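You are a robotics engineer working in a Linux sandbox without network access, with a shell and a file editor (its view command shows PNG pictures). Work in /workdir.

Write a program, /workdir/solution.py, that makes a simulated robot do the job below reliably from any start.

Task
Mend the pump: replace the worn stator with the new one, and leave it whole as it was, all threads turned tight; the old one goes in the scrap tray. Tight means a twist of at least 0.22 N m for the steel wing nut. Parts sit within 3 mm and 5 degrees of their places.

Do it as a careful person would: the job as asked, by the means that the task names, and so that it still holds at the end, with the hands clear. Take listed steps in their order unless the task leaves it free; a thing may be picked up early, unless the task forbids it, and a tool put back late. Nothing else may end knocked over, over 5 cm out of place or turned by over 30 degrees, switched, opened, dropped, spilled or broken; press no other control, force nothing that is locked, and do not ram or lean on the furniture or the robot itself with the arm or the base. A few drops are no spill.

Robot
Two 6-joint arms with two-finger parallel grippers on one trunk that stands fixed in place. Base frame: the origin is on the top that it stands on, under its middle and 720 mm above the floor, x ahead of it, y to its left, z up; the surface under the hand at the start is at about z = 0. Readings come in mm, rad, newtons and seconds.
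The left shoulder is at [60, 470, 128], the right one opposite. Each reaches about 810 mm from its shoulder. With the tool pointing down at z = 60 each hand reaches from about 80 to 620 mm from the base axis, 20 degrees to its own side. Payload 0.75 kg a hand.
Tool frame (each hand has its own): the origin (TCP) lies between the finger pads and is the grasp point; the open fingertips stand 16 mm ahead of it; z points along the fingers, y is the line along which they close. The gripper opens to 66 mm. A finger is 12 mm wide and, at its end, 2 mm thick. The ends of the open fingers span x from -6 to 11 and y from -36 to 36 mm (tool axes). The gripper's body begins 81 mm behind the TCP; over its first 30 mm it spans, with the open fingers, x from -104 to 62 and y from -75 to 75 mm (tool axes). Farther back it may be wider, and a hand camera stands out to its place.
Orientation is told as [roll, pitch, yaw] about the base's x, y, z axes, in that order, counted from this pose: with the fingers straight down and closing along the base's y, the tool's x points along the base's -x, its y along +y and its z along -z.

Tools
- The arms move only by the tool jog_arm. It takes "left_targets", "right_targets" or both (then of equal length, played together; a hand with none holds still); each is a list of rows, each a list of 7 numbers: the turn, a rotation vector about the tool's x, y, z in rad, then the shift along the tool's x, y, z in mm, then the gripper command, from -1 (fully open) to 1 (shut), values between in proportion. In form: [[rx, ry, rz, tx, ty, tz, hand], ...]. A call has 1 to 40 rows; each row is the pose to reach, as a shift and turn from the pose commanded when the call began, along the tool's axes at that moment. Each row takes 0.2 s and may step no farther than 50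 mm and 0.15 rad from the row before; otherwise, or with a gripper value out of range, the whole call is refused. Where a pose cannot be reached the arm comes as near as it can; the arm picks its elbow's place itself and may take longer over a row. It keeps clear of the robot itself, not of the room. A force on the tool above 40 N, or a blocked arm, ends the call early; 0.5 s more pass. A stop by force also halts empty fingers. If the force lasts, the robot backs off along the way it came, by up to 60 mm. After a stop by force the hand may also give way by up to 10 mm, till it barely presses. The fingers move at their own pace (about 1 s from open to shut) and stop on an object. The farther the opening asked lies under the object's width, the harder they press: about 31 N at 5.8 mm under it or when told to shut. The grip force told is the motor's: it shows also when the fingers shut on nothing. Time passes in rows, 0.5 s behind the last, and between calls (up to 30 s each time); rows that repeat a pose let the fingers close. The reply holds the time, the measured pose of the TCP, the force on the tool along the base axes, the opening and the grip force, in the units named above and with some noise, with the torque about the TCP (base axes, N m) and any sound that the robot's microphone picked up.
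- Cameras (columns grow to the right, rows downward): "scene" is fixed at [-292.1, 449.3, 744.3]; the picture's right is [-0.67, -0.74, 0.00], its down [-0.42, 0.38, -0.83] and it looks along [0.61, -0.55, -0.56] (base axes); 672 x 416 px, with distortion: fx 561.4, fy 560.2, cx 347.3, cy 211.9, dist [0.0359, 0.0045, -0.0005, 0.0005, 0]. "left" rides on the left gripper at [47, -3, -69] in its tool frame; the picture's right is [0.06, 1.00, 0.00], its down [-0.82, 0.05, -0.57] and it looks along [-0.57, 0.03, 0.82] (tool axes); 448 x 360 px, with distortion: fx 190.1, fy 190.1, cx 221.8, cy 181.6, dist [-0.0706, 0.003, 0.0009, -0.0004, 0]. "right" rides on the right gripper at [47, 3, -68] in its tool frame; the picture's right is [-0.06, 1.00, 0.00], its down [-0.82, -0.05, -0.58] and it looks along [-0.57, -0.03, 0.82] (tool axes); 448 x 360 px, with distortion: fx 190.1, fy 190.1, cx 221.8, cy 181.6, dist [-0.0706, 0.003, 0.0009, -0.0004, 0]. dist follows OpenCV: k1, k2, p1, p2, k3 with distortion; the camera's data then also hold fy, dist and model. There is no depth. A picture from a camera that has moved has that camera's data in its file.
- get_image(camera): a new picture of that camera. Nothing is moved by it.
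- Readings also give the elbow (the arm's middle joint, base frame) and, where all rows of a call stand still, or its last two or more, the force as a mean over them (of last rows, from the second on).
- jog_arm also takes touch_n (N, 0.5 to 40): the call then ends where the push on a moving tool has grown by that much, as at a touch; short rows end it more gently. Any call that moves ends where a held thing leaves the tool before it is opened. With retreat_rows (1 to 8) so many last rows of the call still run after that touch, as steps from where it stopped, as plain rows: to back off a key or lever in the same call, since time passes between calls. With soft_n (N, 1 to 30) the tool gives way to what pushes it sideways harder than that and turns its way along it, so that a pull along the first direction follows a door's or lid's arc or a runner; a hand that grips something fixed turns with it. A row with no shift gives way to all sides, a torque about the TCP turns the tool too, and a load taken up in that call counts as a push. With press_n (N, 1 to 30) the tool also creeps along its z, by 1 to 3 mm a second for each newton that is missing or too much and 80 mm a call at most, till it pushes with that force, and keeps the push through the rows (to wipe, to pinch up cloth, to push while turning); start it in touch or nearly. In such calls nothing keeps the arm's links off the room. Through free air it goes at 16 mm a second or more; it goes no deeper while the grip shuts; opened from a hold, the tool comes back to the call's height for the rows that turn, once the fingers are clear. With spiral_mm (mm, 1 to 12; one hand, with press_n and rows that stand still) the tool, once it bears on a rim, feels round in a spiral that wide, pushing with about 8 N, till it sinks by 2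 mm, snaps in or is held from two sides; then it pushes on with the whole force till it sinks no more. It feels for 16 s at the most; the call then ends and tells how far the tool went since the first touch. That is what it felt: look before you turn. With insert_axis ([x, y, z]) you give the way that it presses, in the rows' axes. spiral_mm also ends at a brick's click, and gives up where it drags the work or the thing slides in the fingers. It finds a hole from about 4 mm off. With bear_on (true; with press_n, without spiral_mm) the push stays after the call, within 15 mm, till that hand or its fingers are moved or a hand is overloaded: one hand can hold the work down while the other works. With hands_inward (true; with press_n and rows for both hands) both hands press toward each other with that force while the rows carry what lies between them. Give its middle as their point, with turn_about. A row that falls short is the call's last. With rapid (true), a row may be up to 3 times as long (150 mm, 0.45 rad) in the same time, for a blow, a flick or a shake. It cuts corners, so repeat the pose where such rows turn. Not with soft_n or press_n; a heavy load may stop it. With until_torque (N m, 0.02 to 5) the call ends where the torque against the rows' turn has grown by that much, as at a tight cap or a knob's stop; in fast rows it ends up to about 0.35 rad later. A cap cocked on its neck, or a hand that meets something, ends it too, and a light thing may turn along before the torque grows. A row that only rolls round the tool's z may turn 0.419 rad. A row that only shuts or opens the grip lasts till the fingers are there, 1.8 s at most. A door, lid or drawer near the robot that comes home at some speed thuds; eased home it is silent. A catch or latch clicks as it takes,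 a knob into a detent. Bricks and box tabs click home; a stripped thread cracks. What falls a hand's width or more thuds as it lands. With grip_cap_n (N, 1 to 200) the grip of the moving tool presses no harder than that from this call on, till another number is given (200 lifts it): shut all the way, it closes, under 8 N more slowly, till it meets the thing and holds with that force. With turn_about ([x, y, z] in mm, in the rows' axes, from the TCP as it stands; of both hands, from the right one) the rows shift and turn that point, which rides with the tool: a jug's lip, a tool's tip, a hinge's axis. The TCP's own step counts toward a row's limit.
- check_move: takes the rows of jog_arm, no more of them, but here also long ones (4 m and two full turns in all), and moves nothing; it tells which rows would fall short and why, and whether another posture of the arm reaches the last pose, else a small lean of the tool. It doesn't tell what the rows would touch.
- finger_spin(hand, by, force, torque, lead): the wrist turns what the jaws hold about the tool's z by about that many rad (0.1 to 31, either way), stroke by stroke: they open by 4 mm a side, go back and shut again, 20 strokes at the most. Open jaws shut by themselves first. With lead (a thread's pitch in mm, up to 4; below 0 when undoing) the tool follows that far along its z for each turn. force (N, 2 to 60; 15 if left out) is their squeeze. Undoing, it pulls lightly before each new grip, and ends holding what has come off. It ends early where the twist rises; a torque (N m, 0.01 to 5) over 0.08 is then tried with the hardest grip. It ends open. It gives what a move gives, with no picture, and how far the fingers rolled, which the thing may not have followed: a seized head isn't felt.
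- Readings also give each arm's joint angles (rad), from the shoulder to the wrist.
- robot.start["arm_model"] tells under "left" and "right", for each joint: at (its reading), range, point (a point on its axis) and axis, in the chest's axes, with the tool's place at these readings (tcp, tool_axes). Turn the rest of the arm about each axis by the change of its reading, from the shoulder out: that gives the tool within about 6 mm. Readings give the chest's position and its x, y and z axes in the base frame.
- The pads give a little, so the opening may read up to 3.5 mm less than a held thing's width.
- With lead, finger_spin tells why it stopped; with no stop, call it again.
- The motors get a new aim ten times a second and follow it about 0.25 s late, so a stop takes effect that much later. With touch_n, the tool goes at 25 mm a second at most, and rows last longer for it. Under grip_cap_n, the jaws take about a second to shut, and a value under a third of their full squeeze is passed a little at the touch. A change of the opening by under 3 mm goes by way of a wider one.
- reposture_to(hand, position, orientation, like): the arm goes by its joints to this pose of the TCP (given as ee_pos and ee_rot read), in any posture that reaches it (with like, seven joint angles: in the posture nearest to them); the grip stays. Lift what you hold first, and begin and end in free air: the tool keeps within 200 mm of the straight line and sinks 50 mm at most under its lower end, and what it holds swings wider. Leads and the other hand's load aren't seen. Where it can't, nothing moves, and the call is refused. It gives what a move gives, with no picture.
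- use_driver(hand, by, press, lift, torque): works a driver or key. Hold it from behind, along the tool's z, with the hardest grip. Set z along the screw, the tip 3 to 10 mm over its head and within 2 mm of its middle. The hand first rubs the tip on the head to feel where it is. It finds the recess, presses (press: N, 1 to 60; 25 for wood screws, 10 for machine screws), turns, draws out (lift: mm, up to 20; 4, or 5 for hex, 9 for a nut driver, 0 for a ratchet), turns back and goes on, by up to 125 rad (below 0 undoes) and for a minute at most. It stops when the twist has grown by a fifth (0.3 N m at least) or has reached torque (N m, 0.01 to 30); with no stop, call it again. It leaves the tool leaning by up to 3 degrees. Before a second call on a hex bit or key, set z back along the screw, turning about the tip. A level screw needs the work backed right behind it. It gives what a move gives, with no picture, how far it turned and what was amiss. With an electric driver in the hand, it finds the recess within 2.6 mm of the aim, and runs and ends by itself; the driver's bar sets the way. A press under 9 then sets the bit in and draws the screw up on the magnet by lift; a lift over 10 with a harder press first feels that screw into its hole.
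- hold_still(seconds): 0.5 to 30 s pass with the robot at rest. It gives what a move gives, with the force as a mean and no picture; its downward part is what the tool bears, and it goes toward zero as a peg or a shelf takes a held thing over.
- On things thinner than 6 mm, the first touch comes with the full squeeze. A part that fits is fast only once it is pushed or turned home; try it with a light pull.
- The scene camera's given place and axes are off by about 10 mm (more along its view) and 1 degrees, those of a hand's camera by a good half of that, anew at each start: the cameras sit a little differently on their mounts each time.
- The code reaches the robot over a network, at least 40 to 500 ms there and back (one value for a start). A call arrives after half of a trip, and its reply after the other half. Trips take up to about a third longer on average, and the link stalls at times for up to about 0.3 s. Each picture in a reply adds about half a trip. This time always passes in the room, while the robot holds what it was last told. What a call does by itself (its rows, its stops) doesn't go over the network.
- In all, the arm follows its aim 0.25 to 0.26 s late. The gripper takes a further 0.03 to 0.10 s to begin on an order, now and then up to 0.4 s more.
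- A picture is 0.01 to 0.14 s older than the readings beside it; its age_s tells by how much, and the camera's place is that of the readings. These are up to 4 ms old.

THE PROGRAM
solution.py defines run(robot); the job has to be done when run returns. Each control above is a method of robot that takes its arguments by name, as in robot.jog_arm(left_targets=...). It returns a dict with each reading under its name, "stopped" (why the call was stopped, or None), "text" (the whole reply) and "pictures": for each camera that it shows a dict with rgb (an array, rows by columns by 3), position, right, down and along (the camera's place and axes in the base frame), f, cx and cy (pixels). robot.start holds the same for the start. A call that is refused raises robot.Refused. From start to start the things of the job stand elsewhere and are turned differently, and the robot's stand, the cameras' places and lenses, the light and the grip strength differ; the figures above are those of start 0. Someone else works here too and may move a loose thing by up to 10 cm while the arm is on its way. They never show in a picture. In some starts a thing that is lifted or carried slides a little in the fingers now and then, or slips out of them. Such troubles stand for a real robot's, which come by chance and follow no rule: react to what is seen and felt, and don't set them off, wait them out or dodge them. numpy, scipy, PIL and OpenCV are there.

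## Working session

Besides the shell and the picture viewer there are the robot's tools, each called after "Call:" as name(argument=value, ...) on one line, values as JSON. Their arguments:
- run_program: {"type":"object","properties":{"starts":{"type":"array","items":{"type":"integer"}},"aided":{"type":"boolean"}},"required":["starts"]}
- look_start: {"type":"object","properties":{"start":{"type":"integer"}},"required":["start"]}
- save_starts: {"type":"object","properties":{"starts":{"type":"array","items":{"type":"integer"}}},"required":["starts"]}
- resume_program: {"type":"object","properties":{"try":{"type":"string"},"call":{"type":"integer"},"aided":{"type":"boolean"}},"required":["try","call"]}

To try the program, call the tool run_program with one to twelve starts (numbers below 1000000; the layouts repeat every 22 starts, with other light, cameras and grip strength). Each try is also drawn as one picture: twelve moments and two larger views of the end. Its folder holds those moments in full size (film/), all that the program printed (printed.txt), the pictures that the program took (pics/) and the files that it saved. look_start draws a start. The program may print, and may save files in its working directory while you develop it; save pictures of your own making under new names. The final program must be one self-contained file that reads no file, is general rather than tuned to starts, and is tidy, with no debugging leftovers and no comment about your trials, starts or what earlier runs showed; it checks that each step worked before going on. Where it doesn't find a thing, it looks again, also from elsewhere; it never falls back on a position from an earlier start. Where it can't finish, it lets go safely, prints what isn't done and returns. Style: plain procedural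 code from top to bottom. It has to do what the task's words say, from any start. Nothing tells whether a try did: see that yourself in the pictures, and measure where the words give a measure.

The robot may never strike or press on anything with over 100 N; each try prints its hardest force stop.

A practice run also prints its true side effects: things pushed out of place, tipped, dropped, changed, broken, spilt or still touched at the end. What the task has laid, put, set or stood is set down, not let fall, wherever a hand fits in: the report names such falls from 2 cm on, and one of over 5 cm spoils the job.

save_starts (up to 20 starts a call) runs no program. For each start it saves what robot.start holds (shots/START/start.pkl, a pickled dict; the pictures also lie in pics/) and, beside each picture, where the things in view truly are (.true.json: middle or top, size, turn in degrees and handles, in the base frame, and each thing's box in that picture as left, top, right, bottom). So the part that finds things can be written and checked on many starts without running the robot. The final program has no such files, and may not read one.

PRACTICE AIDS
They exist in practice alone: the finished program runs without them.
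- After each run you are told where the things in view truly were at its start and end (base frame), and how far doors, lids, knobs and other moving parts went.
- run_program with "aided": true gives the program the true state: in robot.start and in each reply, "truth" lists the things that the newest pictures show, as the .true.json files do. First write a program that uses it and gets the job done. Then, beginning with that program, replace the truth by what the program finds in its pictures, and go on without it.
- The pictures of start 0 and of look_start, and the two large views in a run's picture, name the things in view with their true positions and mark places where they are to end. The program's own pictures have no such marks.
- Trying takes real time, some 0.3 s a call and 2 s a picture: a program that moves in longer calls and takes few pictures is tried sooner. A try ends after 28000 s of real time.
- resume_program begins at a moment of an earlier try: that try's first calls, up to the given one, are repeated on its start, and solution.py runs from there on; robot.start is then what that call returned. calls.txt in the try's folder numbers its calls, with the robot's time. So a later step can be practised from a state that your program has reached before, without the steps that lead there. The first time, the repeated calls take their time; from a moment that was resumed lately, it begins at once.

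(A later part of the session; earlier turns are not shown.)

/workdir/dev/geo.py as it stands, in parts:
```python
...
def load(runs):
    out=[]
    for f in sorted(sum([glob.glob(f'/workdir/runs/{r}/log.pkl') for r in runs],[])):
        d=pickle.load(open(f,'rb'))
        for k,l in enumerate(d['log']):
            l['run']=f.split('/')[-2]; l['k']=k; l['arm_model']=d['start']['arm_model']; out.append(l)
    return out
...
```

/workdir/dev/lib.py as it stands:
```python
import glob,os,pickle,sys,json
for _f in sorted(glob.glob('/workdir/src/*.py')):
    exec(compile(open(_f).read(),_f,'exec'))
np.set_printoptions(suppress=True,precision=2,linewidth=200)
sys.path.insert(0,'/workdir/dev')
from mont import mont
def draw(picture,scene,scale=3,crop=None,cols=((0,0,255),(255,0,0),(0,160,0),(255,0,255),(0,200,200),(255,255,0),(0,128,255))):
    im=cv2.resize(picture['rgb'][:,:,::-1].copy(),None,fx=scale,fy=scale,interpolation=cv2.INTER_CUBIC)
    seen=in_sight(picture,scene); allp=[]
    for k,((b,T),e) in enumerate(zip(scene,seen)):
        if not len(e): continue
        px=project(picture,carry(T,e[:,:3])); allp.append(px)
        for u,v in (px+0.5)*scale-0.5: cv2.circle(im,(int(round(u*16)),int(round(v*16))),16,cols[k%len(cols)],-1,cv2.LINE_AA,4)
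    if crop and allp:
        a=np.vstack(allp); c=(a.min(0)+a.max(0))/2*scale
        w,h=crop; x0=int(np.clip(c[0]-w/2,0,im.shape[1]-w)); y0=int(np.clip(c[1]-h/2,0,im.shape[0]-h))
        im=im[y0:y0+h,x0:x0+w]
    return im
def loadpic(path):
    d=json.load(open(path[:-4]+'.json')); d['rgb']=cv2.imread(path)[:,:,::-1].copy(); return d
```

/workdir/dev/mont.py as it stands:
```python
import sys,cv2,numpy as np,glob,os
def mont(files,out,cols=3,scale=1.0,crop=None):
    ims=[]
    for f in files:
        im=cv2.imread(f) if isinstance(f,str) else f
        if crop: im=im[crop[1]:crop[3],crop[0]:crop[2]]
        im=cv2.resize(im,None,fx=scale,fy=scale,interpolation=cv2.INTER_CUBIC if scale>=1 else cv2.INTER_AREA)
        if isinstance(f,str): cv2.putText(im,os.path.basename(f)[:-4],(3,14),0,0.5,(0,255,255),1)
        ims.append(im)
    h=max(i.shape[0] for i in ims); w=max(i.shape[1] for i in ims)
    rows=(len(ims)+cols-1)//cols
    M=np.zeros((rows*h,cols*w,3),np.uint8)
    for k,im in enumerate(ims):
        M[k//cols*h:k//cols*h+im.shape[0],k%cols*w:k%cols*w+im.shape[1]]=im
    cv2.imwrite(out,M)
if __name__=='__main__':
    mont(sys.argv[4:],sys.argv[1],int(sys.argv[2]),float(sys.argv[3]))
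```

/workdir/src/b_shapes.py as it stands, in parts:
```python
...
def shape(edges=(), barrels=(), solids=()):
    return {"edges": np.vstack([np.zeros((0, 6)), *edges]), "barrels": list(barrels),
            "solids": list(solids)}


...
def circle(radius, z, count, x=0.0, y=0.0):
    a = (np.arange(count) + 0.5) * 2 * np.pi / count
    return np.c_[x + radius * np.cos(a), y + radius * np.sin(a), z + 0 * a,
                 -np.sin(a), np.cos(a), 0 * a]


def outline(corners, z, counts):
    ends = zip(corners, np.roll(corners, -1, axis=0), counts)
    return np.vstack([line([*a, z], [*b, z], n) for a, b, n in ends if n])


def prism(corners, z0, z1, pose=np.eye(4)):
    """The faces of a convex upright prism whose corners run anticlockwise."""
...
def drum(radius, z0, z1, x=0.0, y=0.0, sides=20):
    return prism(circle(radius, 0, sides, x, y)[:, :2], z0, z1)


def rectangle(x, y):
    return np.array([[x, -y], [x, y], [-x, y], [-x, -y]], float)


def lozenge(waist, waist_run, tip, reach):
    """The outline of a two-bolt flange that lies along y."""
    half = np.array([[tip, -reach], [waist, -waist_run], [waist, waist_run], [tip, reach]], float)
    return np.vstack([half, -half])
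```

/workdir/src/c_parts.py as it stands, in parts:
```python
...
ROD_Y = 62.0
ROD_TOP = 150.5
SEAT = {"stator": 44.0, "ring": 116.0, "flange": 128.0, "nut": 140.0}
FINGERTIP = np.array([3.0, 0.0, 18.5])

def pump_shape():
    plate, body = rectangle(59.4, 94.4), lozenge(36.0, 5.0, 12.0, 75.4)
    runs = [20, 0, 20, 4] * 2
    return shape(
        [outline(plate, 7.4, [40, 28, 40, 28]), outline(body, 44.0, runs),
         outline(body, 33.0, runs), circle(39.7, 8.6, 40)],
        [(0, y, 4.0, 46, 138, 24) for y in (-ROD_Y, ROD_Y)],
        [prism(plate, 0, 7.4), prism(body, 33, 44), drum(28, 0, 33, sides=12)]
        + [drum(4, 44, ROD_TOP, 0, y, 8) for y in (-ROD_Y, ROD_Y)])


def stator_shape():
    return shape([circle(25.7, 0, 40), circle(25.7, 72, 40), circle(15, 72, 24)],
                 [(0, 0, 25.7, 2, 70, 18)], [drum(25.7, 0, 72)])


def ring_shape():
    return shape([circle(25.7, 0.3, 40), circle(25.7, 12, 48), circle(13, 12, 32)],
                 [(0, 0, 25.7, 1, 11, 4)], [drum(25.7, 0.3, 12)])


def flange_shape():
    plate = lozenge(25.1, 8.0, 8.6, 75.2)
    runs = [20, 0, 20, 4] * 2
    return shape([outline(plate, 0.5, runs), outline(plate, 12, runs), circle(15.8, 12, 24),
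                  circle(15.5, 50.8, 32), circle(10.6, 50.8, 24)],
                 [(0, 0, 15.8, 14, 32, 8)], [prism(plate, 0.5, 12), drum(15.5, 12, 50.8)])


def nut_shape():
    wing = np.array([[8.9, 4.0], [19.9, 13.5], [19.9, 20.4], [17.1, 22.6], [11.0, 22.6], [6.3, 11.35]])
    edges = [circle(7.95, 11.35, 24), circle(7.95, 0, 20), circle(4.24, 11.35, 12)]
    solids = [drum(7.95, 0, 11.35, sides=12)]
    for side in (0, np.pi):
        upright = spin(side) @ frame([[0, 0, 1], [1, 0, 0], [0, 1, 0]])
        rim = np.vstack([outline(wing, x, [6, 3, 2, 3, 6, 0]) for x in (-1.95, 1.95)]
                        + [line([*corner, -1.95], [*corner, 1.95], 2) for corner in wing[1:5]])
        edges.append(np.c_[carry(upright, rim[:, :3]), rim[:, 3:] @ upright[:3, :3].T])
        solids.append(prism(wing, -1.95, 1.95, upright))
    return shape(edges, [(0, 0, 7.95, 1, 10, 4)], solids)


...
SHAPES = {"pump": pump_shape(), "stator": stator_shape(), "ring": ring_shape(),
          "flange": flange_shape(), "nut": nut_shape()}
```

View /tmp/m.png

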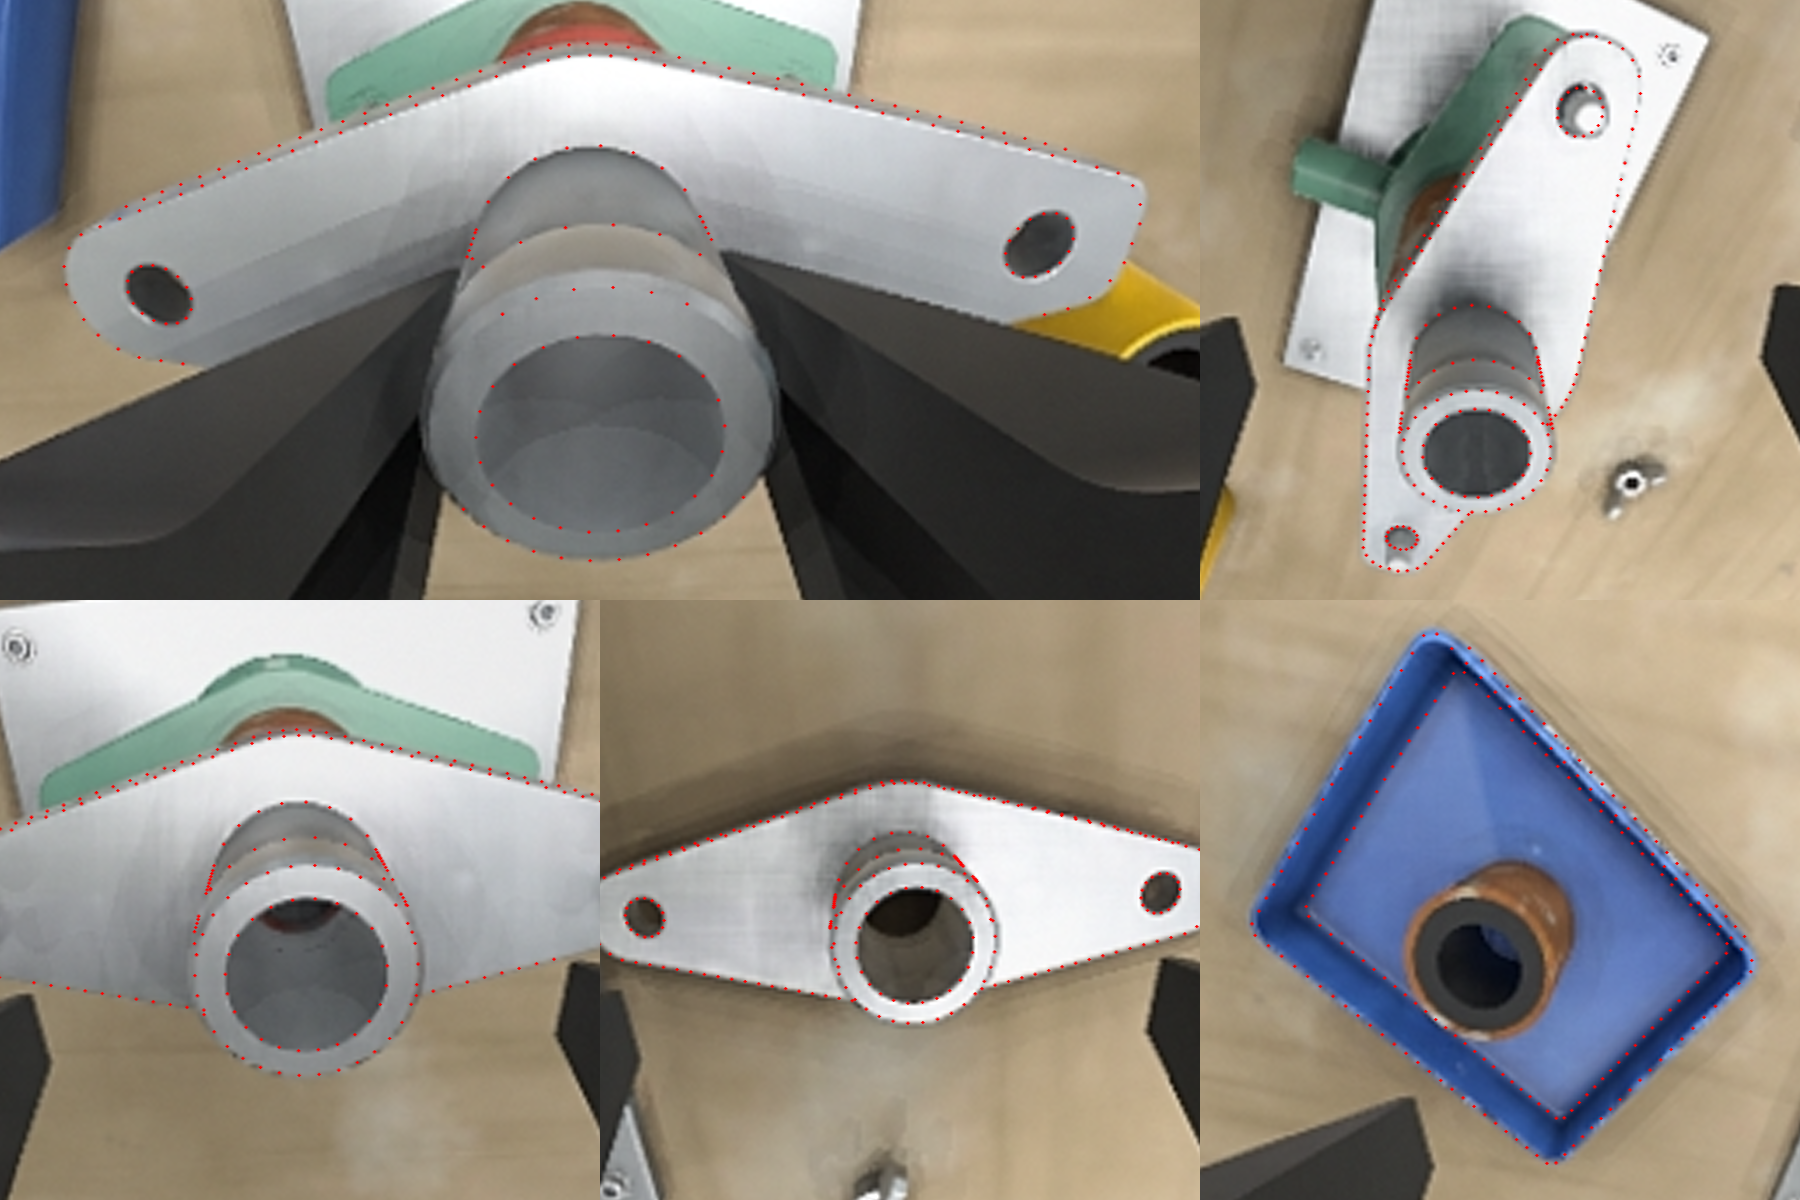

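```bash
cd /workdir; python3 - <<'E'
s=open('src/c_parts.py').read()
a=s.index('def pump_shape'); b=s.index('def nut_shape')
new='''def pump_shape():
    plate, body = rectangle(59.4, 94.4), lozenge([(36.0, 5.0), (12.0, 75.4)])
    runs = [20, 0, 20, 4] * 2
    rods = (-ROD_Y, ROD_Y)
    return shape(
        [outline(plate, 7.4, [40, 28, 40, 28]), outline(body, 44.0, runs), outline(body, 33.0, runs),
         circle(39.7, 8.6, 40), circle(10.1, ROTOR_TOP, 20)] + [circle(2.5, 151.2, 8, 0, y) for y in rods],
        [(0, y, 3.95, 46, 148, 26) for y in rods],
        [prism(plate, 0, 7.4), prism(body, 33, 44), drum(28, 0, 33, sides=12),
         drum(13.5, 44, 122, sides=10)] + [drum(3.95, 44, 149.5, 0, y, 8) for y in rods])


def stator_shape():
    return shape([circle(25.9, 0, 40), circle(25.9, 72, 44), circle(22.6, 72, 36), circle(14.3, 72, 28)],
                 [(0, 0, 25.9, 2, 70, 18)], [drum(25.9, 0, 72)])


def ring_shape():
    return shape([circle(25.85, 0.3, 40), circle(25.85, 12.1, 48), circle(14.3, 12.1, 32)],
                 [(0, 0, 25.85, 1, 11, 4)], [drum(25.85, 0.3, 12.1)])


def flange_shape():
    plate = lozenge([(26.0, 4.3), (9.5, 71.4), (4.3, 75.7)])
    runs = [2, 20, 3, 20, 2, 3] * 2
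    return shape([outline(plate, 0.3, runs), outline(plate, 12, runs), circle(15.9, 12, 24),
                  circle(15.9, 50, 32), circle(10.9, 51.2, 24)]
                 + [circle(4.7, 12, 16, 0, y) for y in (-ROD_Y, ROD_Y)],
                 [(0, 0, 15.9, 14, 34, 8)], [prism(plate, 0.3, 12), drum(15.9, 12, 50)])


def tray_shape():
    rim, floor, runs = rectangle(78.3, 64.0), rectangle(73.3, 58.5), [20, 26] * 2
    walls = [rectangle(1, 64) + [x, 0] for x in (-77, 77)] + [rectangle(78, 1) + [0, y] for y in (-62.5, 62.5)]
    return shape([outline(rim, 38, runs), outline(rim, 0.5, runs), outline(floor, 4, runs)], [],
                 [prism(wall, 0, 38) for wall in walls] + [prism(floor, 0, 4)])


'''
s=s[:a]+new+s[b:]
s=s.replace('ROD_TOP = 150.5\n','ROD_TOP = 150.6\nROTOR_TOP = 125.7\n').replace('"nut": nut_shape()}','"nut": nut_shape(), "tray": tray_shape()}')
open('src/c_parts.py','w').write(s)
s=open('src/b_shapes.py').read()
a=s.index('def lozenge')
s=s[:a]+'''def lozenge(quarter):
    """The outline of a two-bolt flange that lies along y, from its corners in one quarter."""
    quarter = np.array(quarter, float)
    half = np.vstack([quarter[::-1] * [1, -1], quarter])
    return np.vstack([half, -half])
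'''
open('src/b_shapes.py','w').write(s)
E
cat runs/017_start0/printed.txt | cut -c1-200 | head -120
python3 - <<'E'
import pickle,numpy as np
np.set_printoptions(suppress=True,precision=2,linewidth=200)
for s in range(26):
    d=pickle.load(open(f'/workdir/shots/{s}/start.pkl','rb'))
    p=d['pictures']['scene']
    print(s,d['left_ee_pos'],d['left_ee_rot'],d['right_ee_pos'],d['right_ee_rot'],np.array(p['position']),round(p['f']),d['chest position'])
print(d['arm_model']['left'])
E
```

```text
before_flange fix r 0.82 surprise [0.3, -0.2, -0.1] [-1.1, -1.2, 0.2]
before_flange fix r 0.81 surprise [-0.1, 0.0, -0.1] [0.7, 1.1, 0.1]
before_flange fix r 0.81 surprise [-0.0, 0.1, -0.0] [0.2, 0.0, 0.1]
hover_flange fix r 0.78 surprise [-0.0, -0.1, 0.1] [-0.8, -0.3, 0.1]
grip True (0.6878925213244126, np.float64(-2.2678858040212617))
gripped 284.5  pos [280.3, -0.6, 168.2] aim-read [-0.4, -2.4, -2.7] J7 1.1 op 31.2 F [0.2, 2.1, 4.0] T -0.03 ([277.0, 0.0, 154.0], -90.0, 0)
gripped_flange fix r 0.86 surprise [-0.2, 0.3, -0.1] [0.8, 0.6, -0.3]
gripped_flange    hold 0.66 [3.3, 0.4, 39.7] [0.9, -0.2, 0.1] at [277.4, -0.1, 128.3]
 up138.0 286.0  pos [280.5, -0.9, 169.7] aim-read [-0.4, -1.8, 5.4] J7 1.1 op 31.2 F [-1.0, 0.4, -5.5] T -0.1 ([276.0, -1.0, 155.0], -90.0, 0)
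 up150.0 287.0  pos [279.3, -1.9, 190.8] aim-read [0.5, -0.5, 4.3] J7 1.098 op 31.2 F [-2.1, -3.4, -3.1] T -0.05 ([275.0, -2.0, 176.0], -90.0, 0)
lifted_flange fix r 0.86 surprise [-0.0, 0.1, -0.1] [0.3, 0.3, -0.0]
lifted_flange    hold 0.67 [3.4, 0.3, 39.7] [0.8, -0.2, 0.1] at [276.0, -1.6, 151.1]
lifted_flange fix r 0.87 surprise [-0.1, 0.1, -0.0] [0.5, 0.2, -0.1]
lifted_flange    hold 0.65 [3.2, 0.4, 39.7] [0.9, -0.3, 0.2] at [276.9, -0.7, 159.2]
carry_flange fix r 0.15 surprise [-3.3, 6.6, -8.6] [-13.6, -11.2, -10.2]
carry_flange    hold 0.68 [3.0, 0.3, 39.5] [0.9, -1.0, 0.0] at [189.9, 1.3, 149.6]
carry_flange fix r 0.9 surprise [-0.0, -0.1, 0.1] [0.1, 0.3, 0.6]
carry_flange    hold 0.62 [3.2, 0.4, 39.4] [0.9, -1.0, 0.2] at [137.8, 1.0, 101.1]
carry_flange fix r 0.71 surprise [2.6, -1.5, 1.9] [-3.1, -4.7, -1.0]
carry_flange    hold 0.68 [3.2, 0.4, 39.3] [1.0, -1.1, 0.2] at [136.3, -2.5, 26.2]
left above 5.05194885146765 10.1
down 304.6  pos [135.1, 6.6, 38.3] aim-read [3.0, -1.7, -10.2] J7 -0.173 op 31.2 F [-2.4, -4.9, 10.1] T -0.2 ([136.0, 7.0, 26.0], -2.0, 0)
[134.7, 3.8, -1.0]
parked_flange fix r 0.0 surprise [0.0, 0.0, 0.0] [0.0, -0.0, 0.0]
[([136.0, 7.0, 26.0], -2.0, 0)]
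parked_flange fix r 0.81 surprise [-0.2, 0.2, -0.4] [-0.5, -0.6, 0.9]
before_ring fix r 0.81 surprise [-0.8, 0.4, -0.4] [0.4, 1.6, -0.3]
before_ring fix r 0.8 surprise [-0.1, 0.1, -0.1] [0.4, 0.4, -0.1]
before_ring fix r 0.83 surprise [-0.3, -0.1, 0.0] [-0.3, 0.6, -0.1]
hover_ring fix r 0.82 surprise [0.0, -0.0, 0.1] [-0.4, -0.0, -0.3]
grip True (1.1120356722384803, np.float64(-2.7428313597823717))
gripped 330.8  pos [279.1, 0.7, 136.3] aim-read [-1.4, -1.8, 6.2] J7 1.103 op 50.8 F [1.5, 3.7, 0.5] T -0.03 ([276.0, 0.0, 122.0], -90.0, 0)
gripped_ring fix r 0.81 surprise [0.0, 0.0, -0.1] [0.1, 0.1, 0.2]
gripped_ring    hold 0.64 [2.8, -0.0, 19.7] [0.4, -0.0, 0.1] at [276.2, 0.6, 116.8]
 up126.0 332.3  pos [279.4, -0.7, 139.1] aim-read [-1.0, -1.2, 12.9] J7 1.1 op 50.8 F [2.8, 3.2, -3.6] T -0.07 ([276.0, -1.0, 125.0], -90.0, 0)
 up138.0 333.3  pos [278.9, -2.3, 157.1] aim-read [-0.2, 0.7, 13.6] J7 1.096 op 50.8 F [-0.6, -0.2, -2.0] T -0.05 ([276.0, -3.0, 143.0], -90.0, 0)
 up150.0 334.3  pos [280.1, 0.2, 173.9] aim-read [-0.6, 0.2, 9.3] J7 1.096 op 50.8 F [-1.0, -2.0, -1.6] T 0.0 ([277.0, 0.0, 160.0], -90.0, 1)
lifted_ring fix r 0.88 surprise [-0.0, 0.0, 0.0] [-0.1, -0.2, 0.2]
lifted_ring    hold 0.62 [2.9, -0.0, 19.6] [0.3, 0.1, 0.1] at [277.3, 0.2, 154.4]
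lifted_ring fix r 0.86 surprise [-0.1, -0.0, -0.0] [-0.2, 0.0, 0.2]
lifted_ring    hold 0.62 [2.9, -0.0, 19.6] [0.4, 0.2, 0.1] at [277.1, -0.9, 160.3]
carry_ring fix r 0.81 surprise [-0.2, 0.1, -0.1] [-0.7, -0.3, -0.5]
carry_ring    hold 0.61 [2.8, -0.0, 19.6] [0.4, 0.2, 0.1] at [374.6, -63.6, 141.0]
carry_ring fix r 0.92 surprise [-0.1, -0.2, 0.0] [-1.1, -0.1, -0.0]
carry_ring    hold 0.56 [2.8, 0.0, 19.7] [0.4, 0.2, 0.1] at [413.0, -85.8, 103.3]
carry_ring fix r 0.0 surprise [0.0, 0.0, 0.0] [0.0, -0.0, 0.0]
carry_ring    hold 0.58 [2.8, 0.0, 19.6] [0.4, 0.2, 0.1] at [414.9, -86.4, 30.0]
left above 7.60363696109556 8.5
down 347.7  pos [415.6, -88.4, 21.2] aim-read [-0.8, -1.2, -10.5] J7 -0.789 op 50.8 F [-3.9, -4.9, 8.5] T -0.01 ([416.0, -91.0, 6.0], 1.0, 0)
[415.6, -91.2, 1.6]
parked_ring fix r 0.8 surprise [-0.0, 0.1, 0.1] [-0.1, -0.2, -0.9]
[([415.0, -91.0, 6.0], 0.0, 0)]
parked_ring fix r 0.86 surprise [0.2, 0.1, -0.1] [-0.2, 0.3, -0.8]
before_old fix r 0.86 surprise [-0.1, -0.0, -0.1] [0.2, 0.1, 0.2]
before_old fix r 0.81 surprise [0.1, -0.0, -0.1] [0.1, -0.2, 0.2]
before_old fix r 0.85 surprise [-0.0, -0.0, 0.0] [0.1, 0.2, -0.3]
hover_old fix r 0.84 surprise [0.0, 0.1, 0.0] [0.1, 0.7, 0.0]
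grip True (0.9770273166960397, np.float64(0.39123196648976943))
gripped 372.6  pos [277.3, 2.3, 116.9] aim-read [-2.9, -1.3, 9.9] J7 -0.091 op 51.3 F [0.2, 0.9, 0.8] T -0.02 ([276.0, -1.0, 80.0], -90.0, 0)
gripped_old fix r 0.87 surprise [0.1, 0.1, 0.2] [0.1, -0.3, -0.3]
gripped_old    hold 0.77 [3.3, -0.0, 72.3] [-0.0, 0.1, -68.6] at [276.1, -1.2, 44.4]
 up54.0 374.2  pos [277.6, 1.6, 121.9] aim-read [-2.4, 0.1, 14.4] J7 -0.091 op 51.0 F [0.7, 2.1, -4.4] T -0.04 ([277.0, -1.0, 85.0], -90.0, 0)
 up66.0 375.2  pos [277.3, 1.8, 138.3] aim-read [-1.7, 1.0, 14.4] J7 -0.093 op 51.0 F [0.7, -0.6, -5.7] T -0.03 ([277.0, -1.0, 102.0], -90.0, 0)
 up78.0 376.3  pos [277.1, 2.3, 149.6] aim-read [-0.7, 1.5, 15.2] J7 -0.094 op 51.0 F [0.7, -2.0, -4.3] T -0.04 ([276.0, 0.0, 113.0], -90.0, 0)
 up90.0 377.3  pos [277.5, 3.3, 161.4] aim-read [-0.2, 0.9, 16.2] J7 -0.094 op 51.0 F [0.2, -1.5, -5.2] T 0.03 ([277.0, 1.0, 125.0], -90.0, 0)
 up102.0 378.3  pos [277.2, 2.8, 177.4] aim-read [0.5, 0.8, 13.0] J7 -0.094 op 51.0 F [-0.5, -2.9, -4.7] T 0.02 ([276.0, 0.0, 141.0], -90.0, 1)
 up114.0 379.4  pos [278.0, 3.0, 194.4] aim-read [0.6, 0.7, 4.8] J7 -0.091 op 51.0 F [-2.0, -6.0, -5.0] T 0.03 ([277.0, 0.0, 158.0], -91.0, 1)
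 up126.0 380.5  pos [278.2, 3.6, 198.4] aim-read [0.5, 0.1, 4.8] J7 -0.091 op 51.0 F [-2.3, -5.1, -4.9] T 0.0 ([277.0, 0.0, 162.0], -91.0, 0)
 up138.0 381.5  pos [278.3, 4.3, 209.2] aim-read [0.4, -1.1, 5.9] J7 -0.091 op 51.0 F [-1.5, -5.2, -6.0] T 0.01 ([277.0, 1.0, 173.0], -91.0, 0)
lifted_old fix r 0.92 surprise [-0.1, -0.0, -0.1] [-0.0, -0.5, -0.1]
lifted_old    hold 0.71 [3.2, -0.1, 72.4] [-0.0, -0.0, -68.6] at [277.4, 1.1, 136.8]
0 [271.3, 102.5, 327.3] [0.017, 0.009, -0.005] [251.8, -142.1, 350.1] [-0.018, 0.012, 0.005] [-292.1  449.3  744.3] 561 [0.1, 0.1, 128.0]
1 [300.3, 469.7, 324.1] [0.002, 0.016, -0.005] [300.1, -188.0, 328.1] [-0.014, 0.012, 0.003] [-376.3  806.4 1142.8] 561 [0.1, 0.1, 128.1]
2 [300.5, 470.1, 324.3] [0.002, 0.016, -0.004] [308.9, -172.0, 327.6] [-0.016, 0.014, 0.003] [ -75.7 -148.2 1247.9] 531 [0.1, -0.0, 128.0]
3 [275.0, 90.7, 327.7] [0.014, 0.007, -0.005] [306.4, -176.8, 327.4] [-0.016, 0.014, 0.004] [-246.7  520.1  720.6] 526 [0.0, -0.1, 128.0]
4 [300.8, 469.6, 323.6] [0.002, 0.017, -0.002] [276.9, -220.8, 328.2] [-0.014, 0.012, 0.004] [-860.  1051.5 1130.7] 561 [-0.1, -0.1, 127.9]
5 [270.9, 102.3, 327.2] [0.017, 0.012, -0.005] [272.1, -96.7, 327.2] [-0.018, 0.01, 0.007] [-613.4  839.1 1304.4] 561 [0.1, -0.1, 128.1]
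6 [300.6, 469.1, 324.1] [0.002, 0.016, -0.011] [286.9, -207.6, 328.6] [-0.014, 0.012, 0.004] [-152.4  701.4 1327.7] 561 [0.0, 0.1, 127.9]
7 [273.4, 95.8, 327.0] [0.019, 0.01, -0.007] [256.5, -132.9, 327.7] [-0.018, 0.012, 0.004] [ -55.9 -406.1 1147.9] 547 [-0.2, -0.0, 127.9]
8 [300.3, 471.1, 323.9] [0.0, 0.018, -0.002] [293.1, -199.2, 328.1] [-0.014, 0.012, 0.004] [-286.   514.7  988.8] 561 [0.0, 0.0, 128.0]
9 [272.8, 98.5, 327.2] [0.018, 0.011, -0.003] [261.0, -123.7, 327.8] [-0.018, 0.011, 0.005] [ -71.5 -136.4 1119.5] 561 [-0.0, 0.1, 128.0]
10 [254.9, 138.0, 327.5] [0.017, 0.011, -0.005] [259.7, -126.7, 327.3] [-0.018, 0.01, 0.005] [-500.   365.1 1190.8] 561 [-0.1, 0.1, 128.1]
11 [300.2, 471.0, 323.8] [0.0, 0.017, 0.0] [255.1, -135.9, 327.5] [-0.018, 0.011, 0.003] [-439.   950.6 1536.5] 561 [0.1, 0.1, 128.1]
12 [299.9, 470.0, 323.5] [0.0, 0.018, -0.002] [290.7, -201.6, 328.0] [-0.014, 0.012, 0.003] [-279.4  621.8  848.4] 561 [0.1, 0.0, 128.0]
13 [300.1, 469.3, 324.0] [0.0, 0.016, -0.007] [299.1, -188.0, 327.9] [-0.016, 0.012, 0.005] [-241.5  585.5  952.4] 561 [-0.1, -0.0, 127.8]
14 [300.5, 471.0, 324.4] [-0.002, 0.016, 0.0] [254.4, -137.6, 328.1] [-0.014, 0.01, -0.005] [-610.5  892.8  906.5] 561 [0.1, -0.0, 128.2]
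15 [256.9, 135.6, 327.9] [0.017, 0.009, -0.003] [276.2, -84.2, 326.9] [-0.017, 0.011, 0.007] [-324.8  607.1  433.4] 552 [-0.1, 0.2, 127.9]
16 [300.2, 469.1, 324.1] [0.002, 0.017, 0.001] [290.9, -201.7, 328.3] [-0.014, 0.012, 0.003] [-450.5 -487.7  741.4] 561 [0.0, -0.1, 127.9]
17 [278.8, 80.2, 327.0] [0.014, 0.009, -0.005] [300.1, -186.4, 328.3] [-0.016, 0.012, 0.004] [-211.3  683.1 1056.4] 561 [0.2, -0.0, 127.8]
18 [276.0, 88.7, 327.0] [0.017, 0.01, -0.005] [273.6, -92.5, 327.1] [-0.019, 0.011, 0.007] [ -46.8 -218.1 1136.6] 545 [0.1, -0.0, 128.0]
19 [300.4, 469.7, 323.8] [0.001, 0.017, -0.004] [253.8, -138.1, 327.6] [-0.017, 0.012, 0.003] [-558.3 -518.3 1228.6] 561 [0.0, -0.0, 127.9]
20 [300.1, 471.3, 323.6] [0.0, 0.017, 0.002] [269.6, -230.0, 329.2] [-0.012, 0.012, 0.002] [-196.6 -163.2 1202.4] 548 [-0.1, 0.1, 128.0]
21 [300.5, 470.5, 324.3] [0.002, 0.016, -0.004] [298.4, -189.7, 327.9] [-0.014, 0.014, 0.004] [-480.9  359.5  913.7] 561 [-0.0, 0.1, 128.2]
22 [260.6, 126.8, 327.9] [0.017, 0.009, -0.003] [256.8, -132.0, 327.6] [-0.016, 0.01, 0.003] [-186.8  286.4  962.8] 561 [0.1, 0.0, 128.0]
23 [300.2, 469.8, 324.4] [0.002, 0.014, -0.005] [298.6, -190.1, 328.3] [-0.014, 0.011, 0.003] [-450.4  595.1 1253.8] 561 [-0.1, -0.2, 128.0]
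24 [300.3, 469.8, 324.2] [0.001, 0.016, -0.003] [298.1, -190.5, 327.5] [-0.016, 0.014, 0.003] [-230.2 -533.2 1064.4] 561 [-0.1, -0.1, 128.0]
25 [266.6, 113.1, 327.7] [0.016, 0.008, -0.005] [253.7, -138.1, 327.4] [-0.019, 0.012, 0.004] [-607.7  626.8  863.2] 561 [-0.1, 0.1, 128.0]
{'at': [1.04545, 0.30072, 0.0, 0.82013, 0.00017, 2.03977, 1.04004], 'range': [[-3.05433, 3.05433], [-1.81514, 1.22173], [0.0, 0.0], [0.03491, 3.10669], [-3.05433, 3.05433], [-1.8326, 2.19911], [-3.05433, 3.05433]], 'point': [[60.0, 470.0, -48.0], [60.0, 470.0, 0.0], [60.0, 470.0, 0.0], [133.1, 343.9, 268.9], [223.4, 188.1, 355.9], [268.5, 110.2, 399.4], [267.5, 111.9, 294.7]], 'axis': [[0.0, 0.0, -1.0], [0.8652, 0.5015, 0.0], [0.0, 0.0, 0.0], [0.8652, 0.5015, 0.0], [-0.4516, 0.779, -0.435], [0.8652, 0.5014, -0.0001], [0.0096, -0.0163, 0.9998]], 'slides': [False, False, False, False, False, False, False], 'tcp': [266.7, 113.5, 199.7], 'tool_axes': [[-1.0, 0.0046, 0.0089], [0.0047, 0.9999, 0.0162], [-0.0088, 0.0162, -0.9998]]}
```

```bash
cd /workdir; cat > /tmp/col.py <<'E'
exec(open('/workdir/dev/lib.py').read())
def coloured(picture, colour):
    red, green, blue = np.log(cv2.GaussianBlur(picture["rgb"], (0, 0), 0.7) + 12.0).transpose(2, 0, 1)
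    if colour == "green": return (green - red > 0.13) & (green - blue > 0.04)
    if colour == "blue": return (blue - red > 0.45) & (blue - green > 0.15)
    if colour == "yellow": return (green - blue > 0.7) & (red - green < 0.45) & (red>green-0.05)
    if colour == "red": return (red - green > 0.6) & (green - blue < 0.35)
ims=[]
for s in range(26):
    d=pickle.load(open(f'shots/{s}/start.pkl','rb'))
    for c in sys.argv[1:]:
        p=d['pictures'][c]; im=p['rgb'][:,:,::-1].copy()
        for k,v in (('green',(0,255,0)),('blue',(255,255,0)),('yellow',(255,0,255)),('red',(0,0,255))): im[coloured(p,k)]=v
        ims.append(im)
mont(ims,'/tmp/m.png',6 if c!='scene' else 5,0.72 if c!='scene' else 0.58)
E
python3 /tmp/col.py right; cp /tmp/m.png /tmp/m1.png; python3 /tmp/col.py scene
```

```text
(no output)
```

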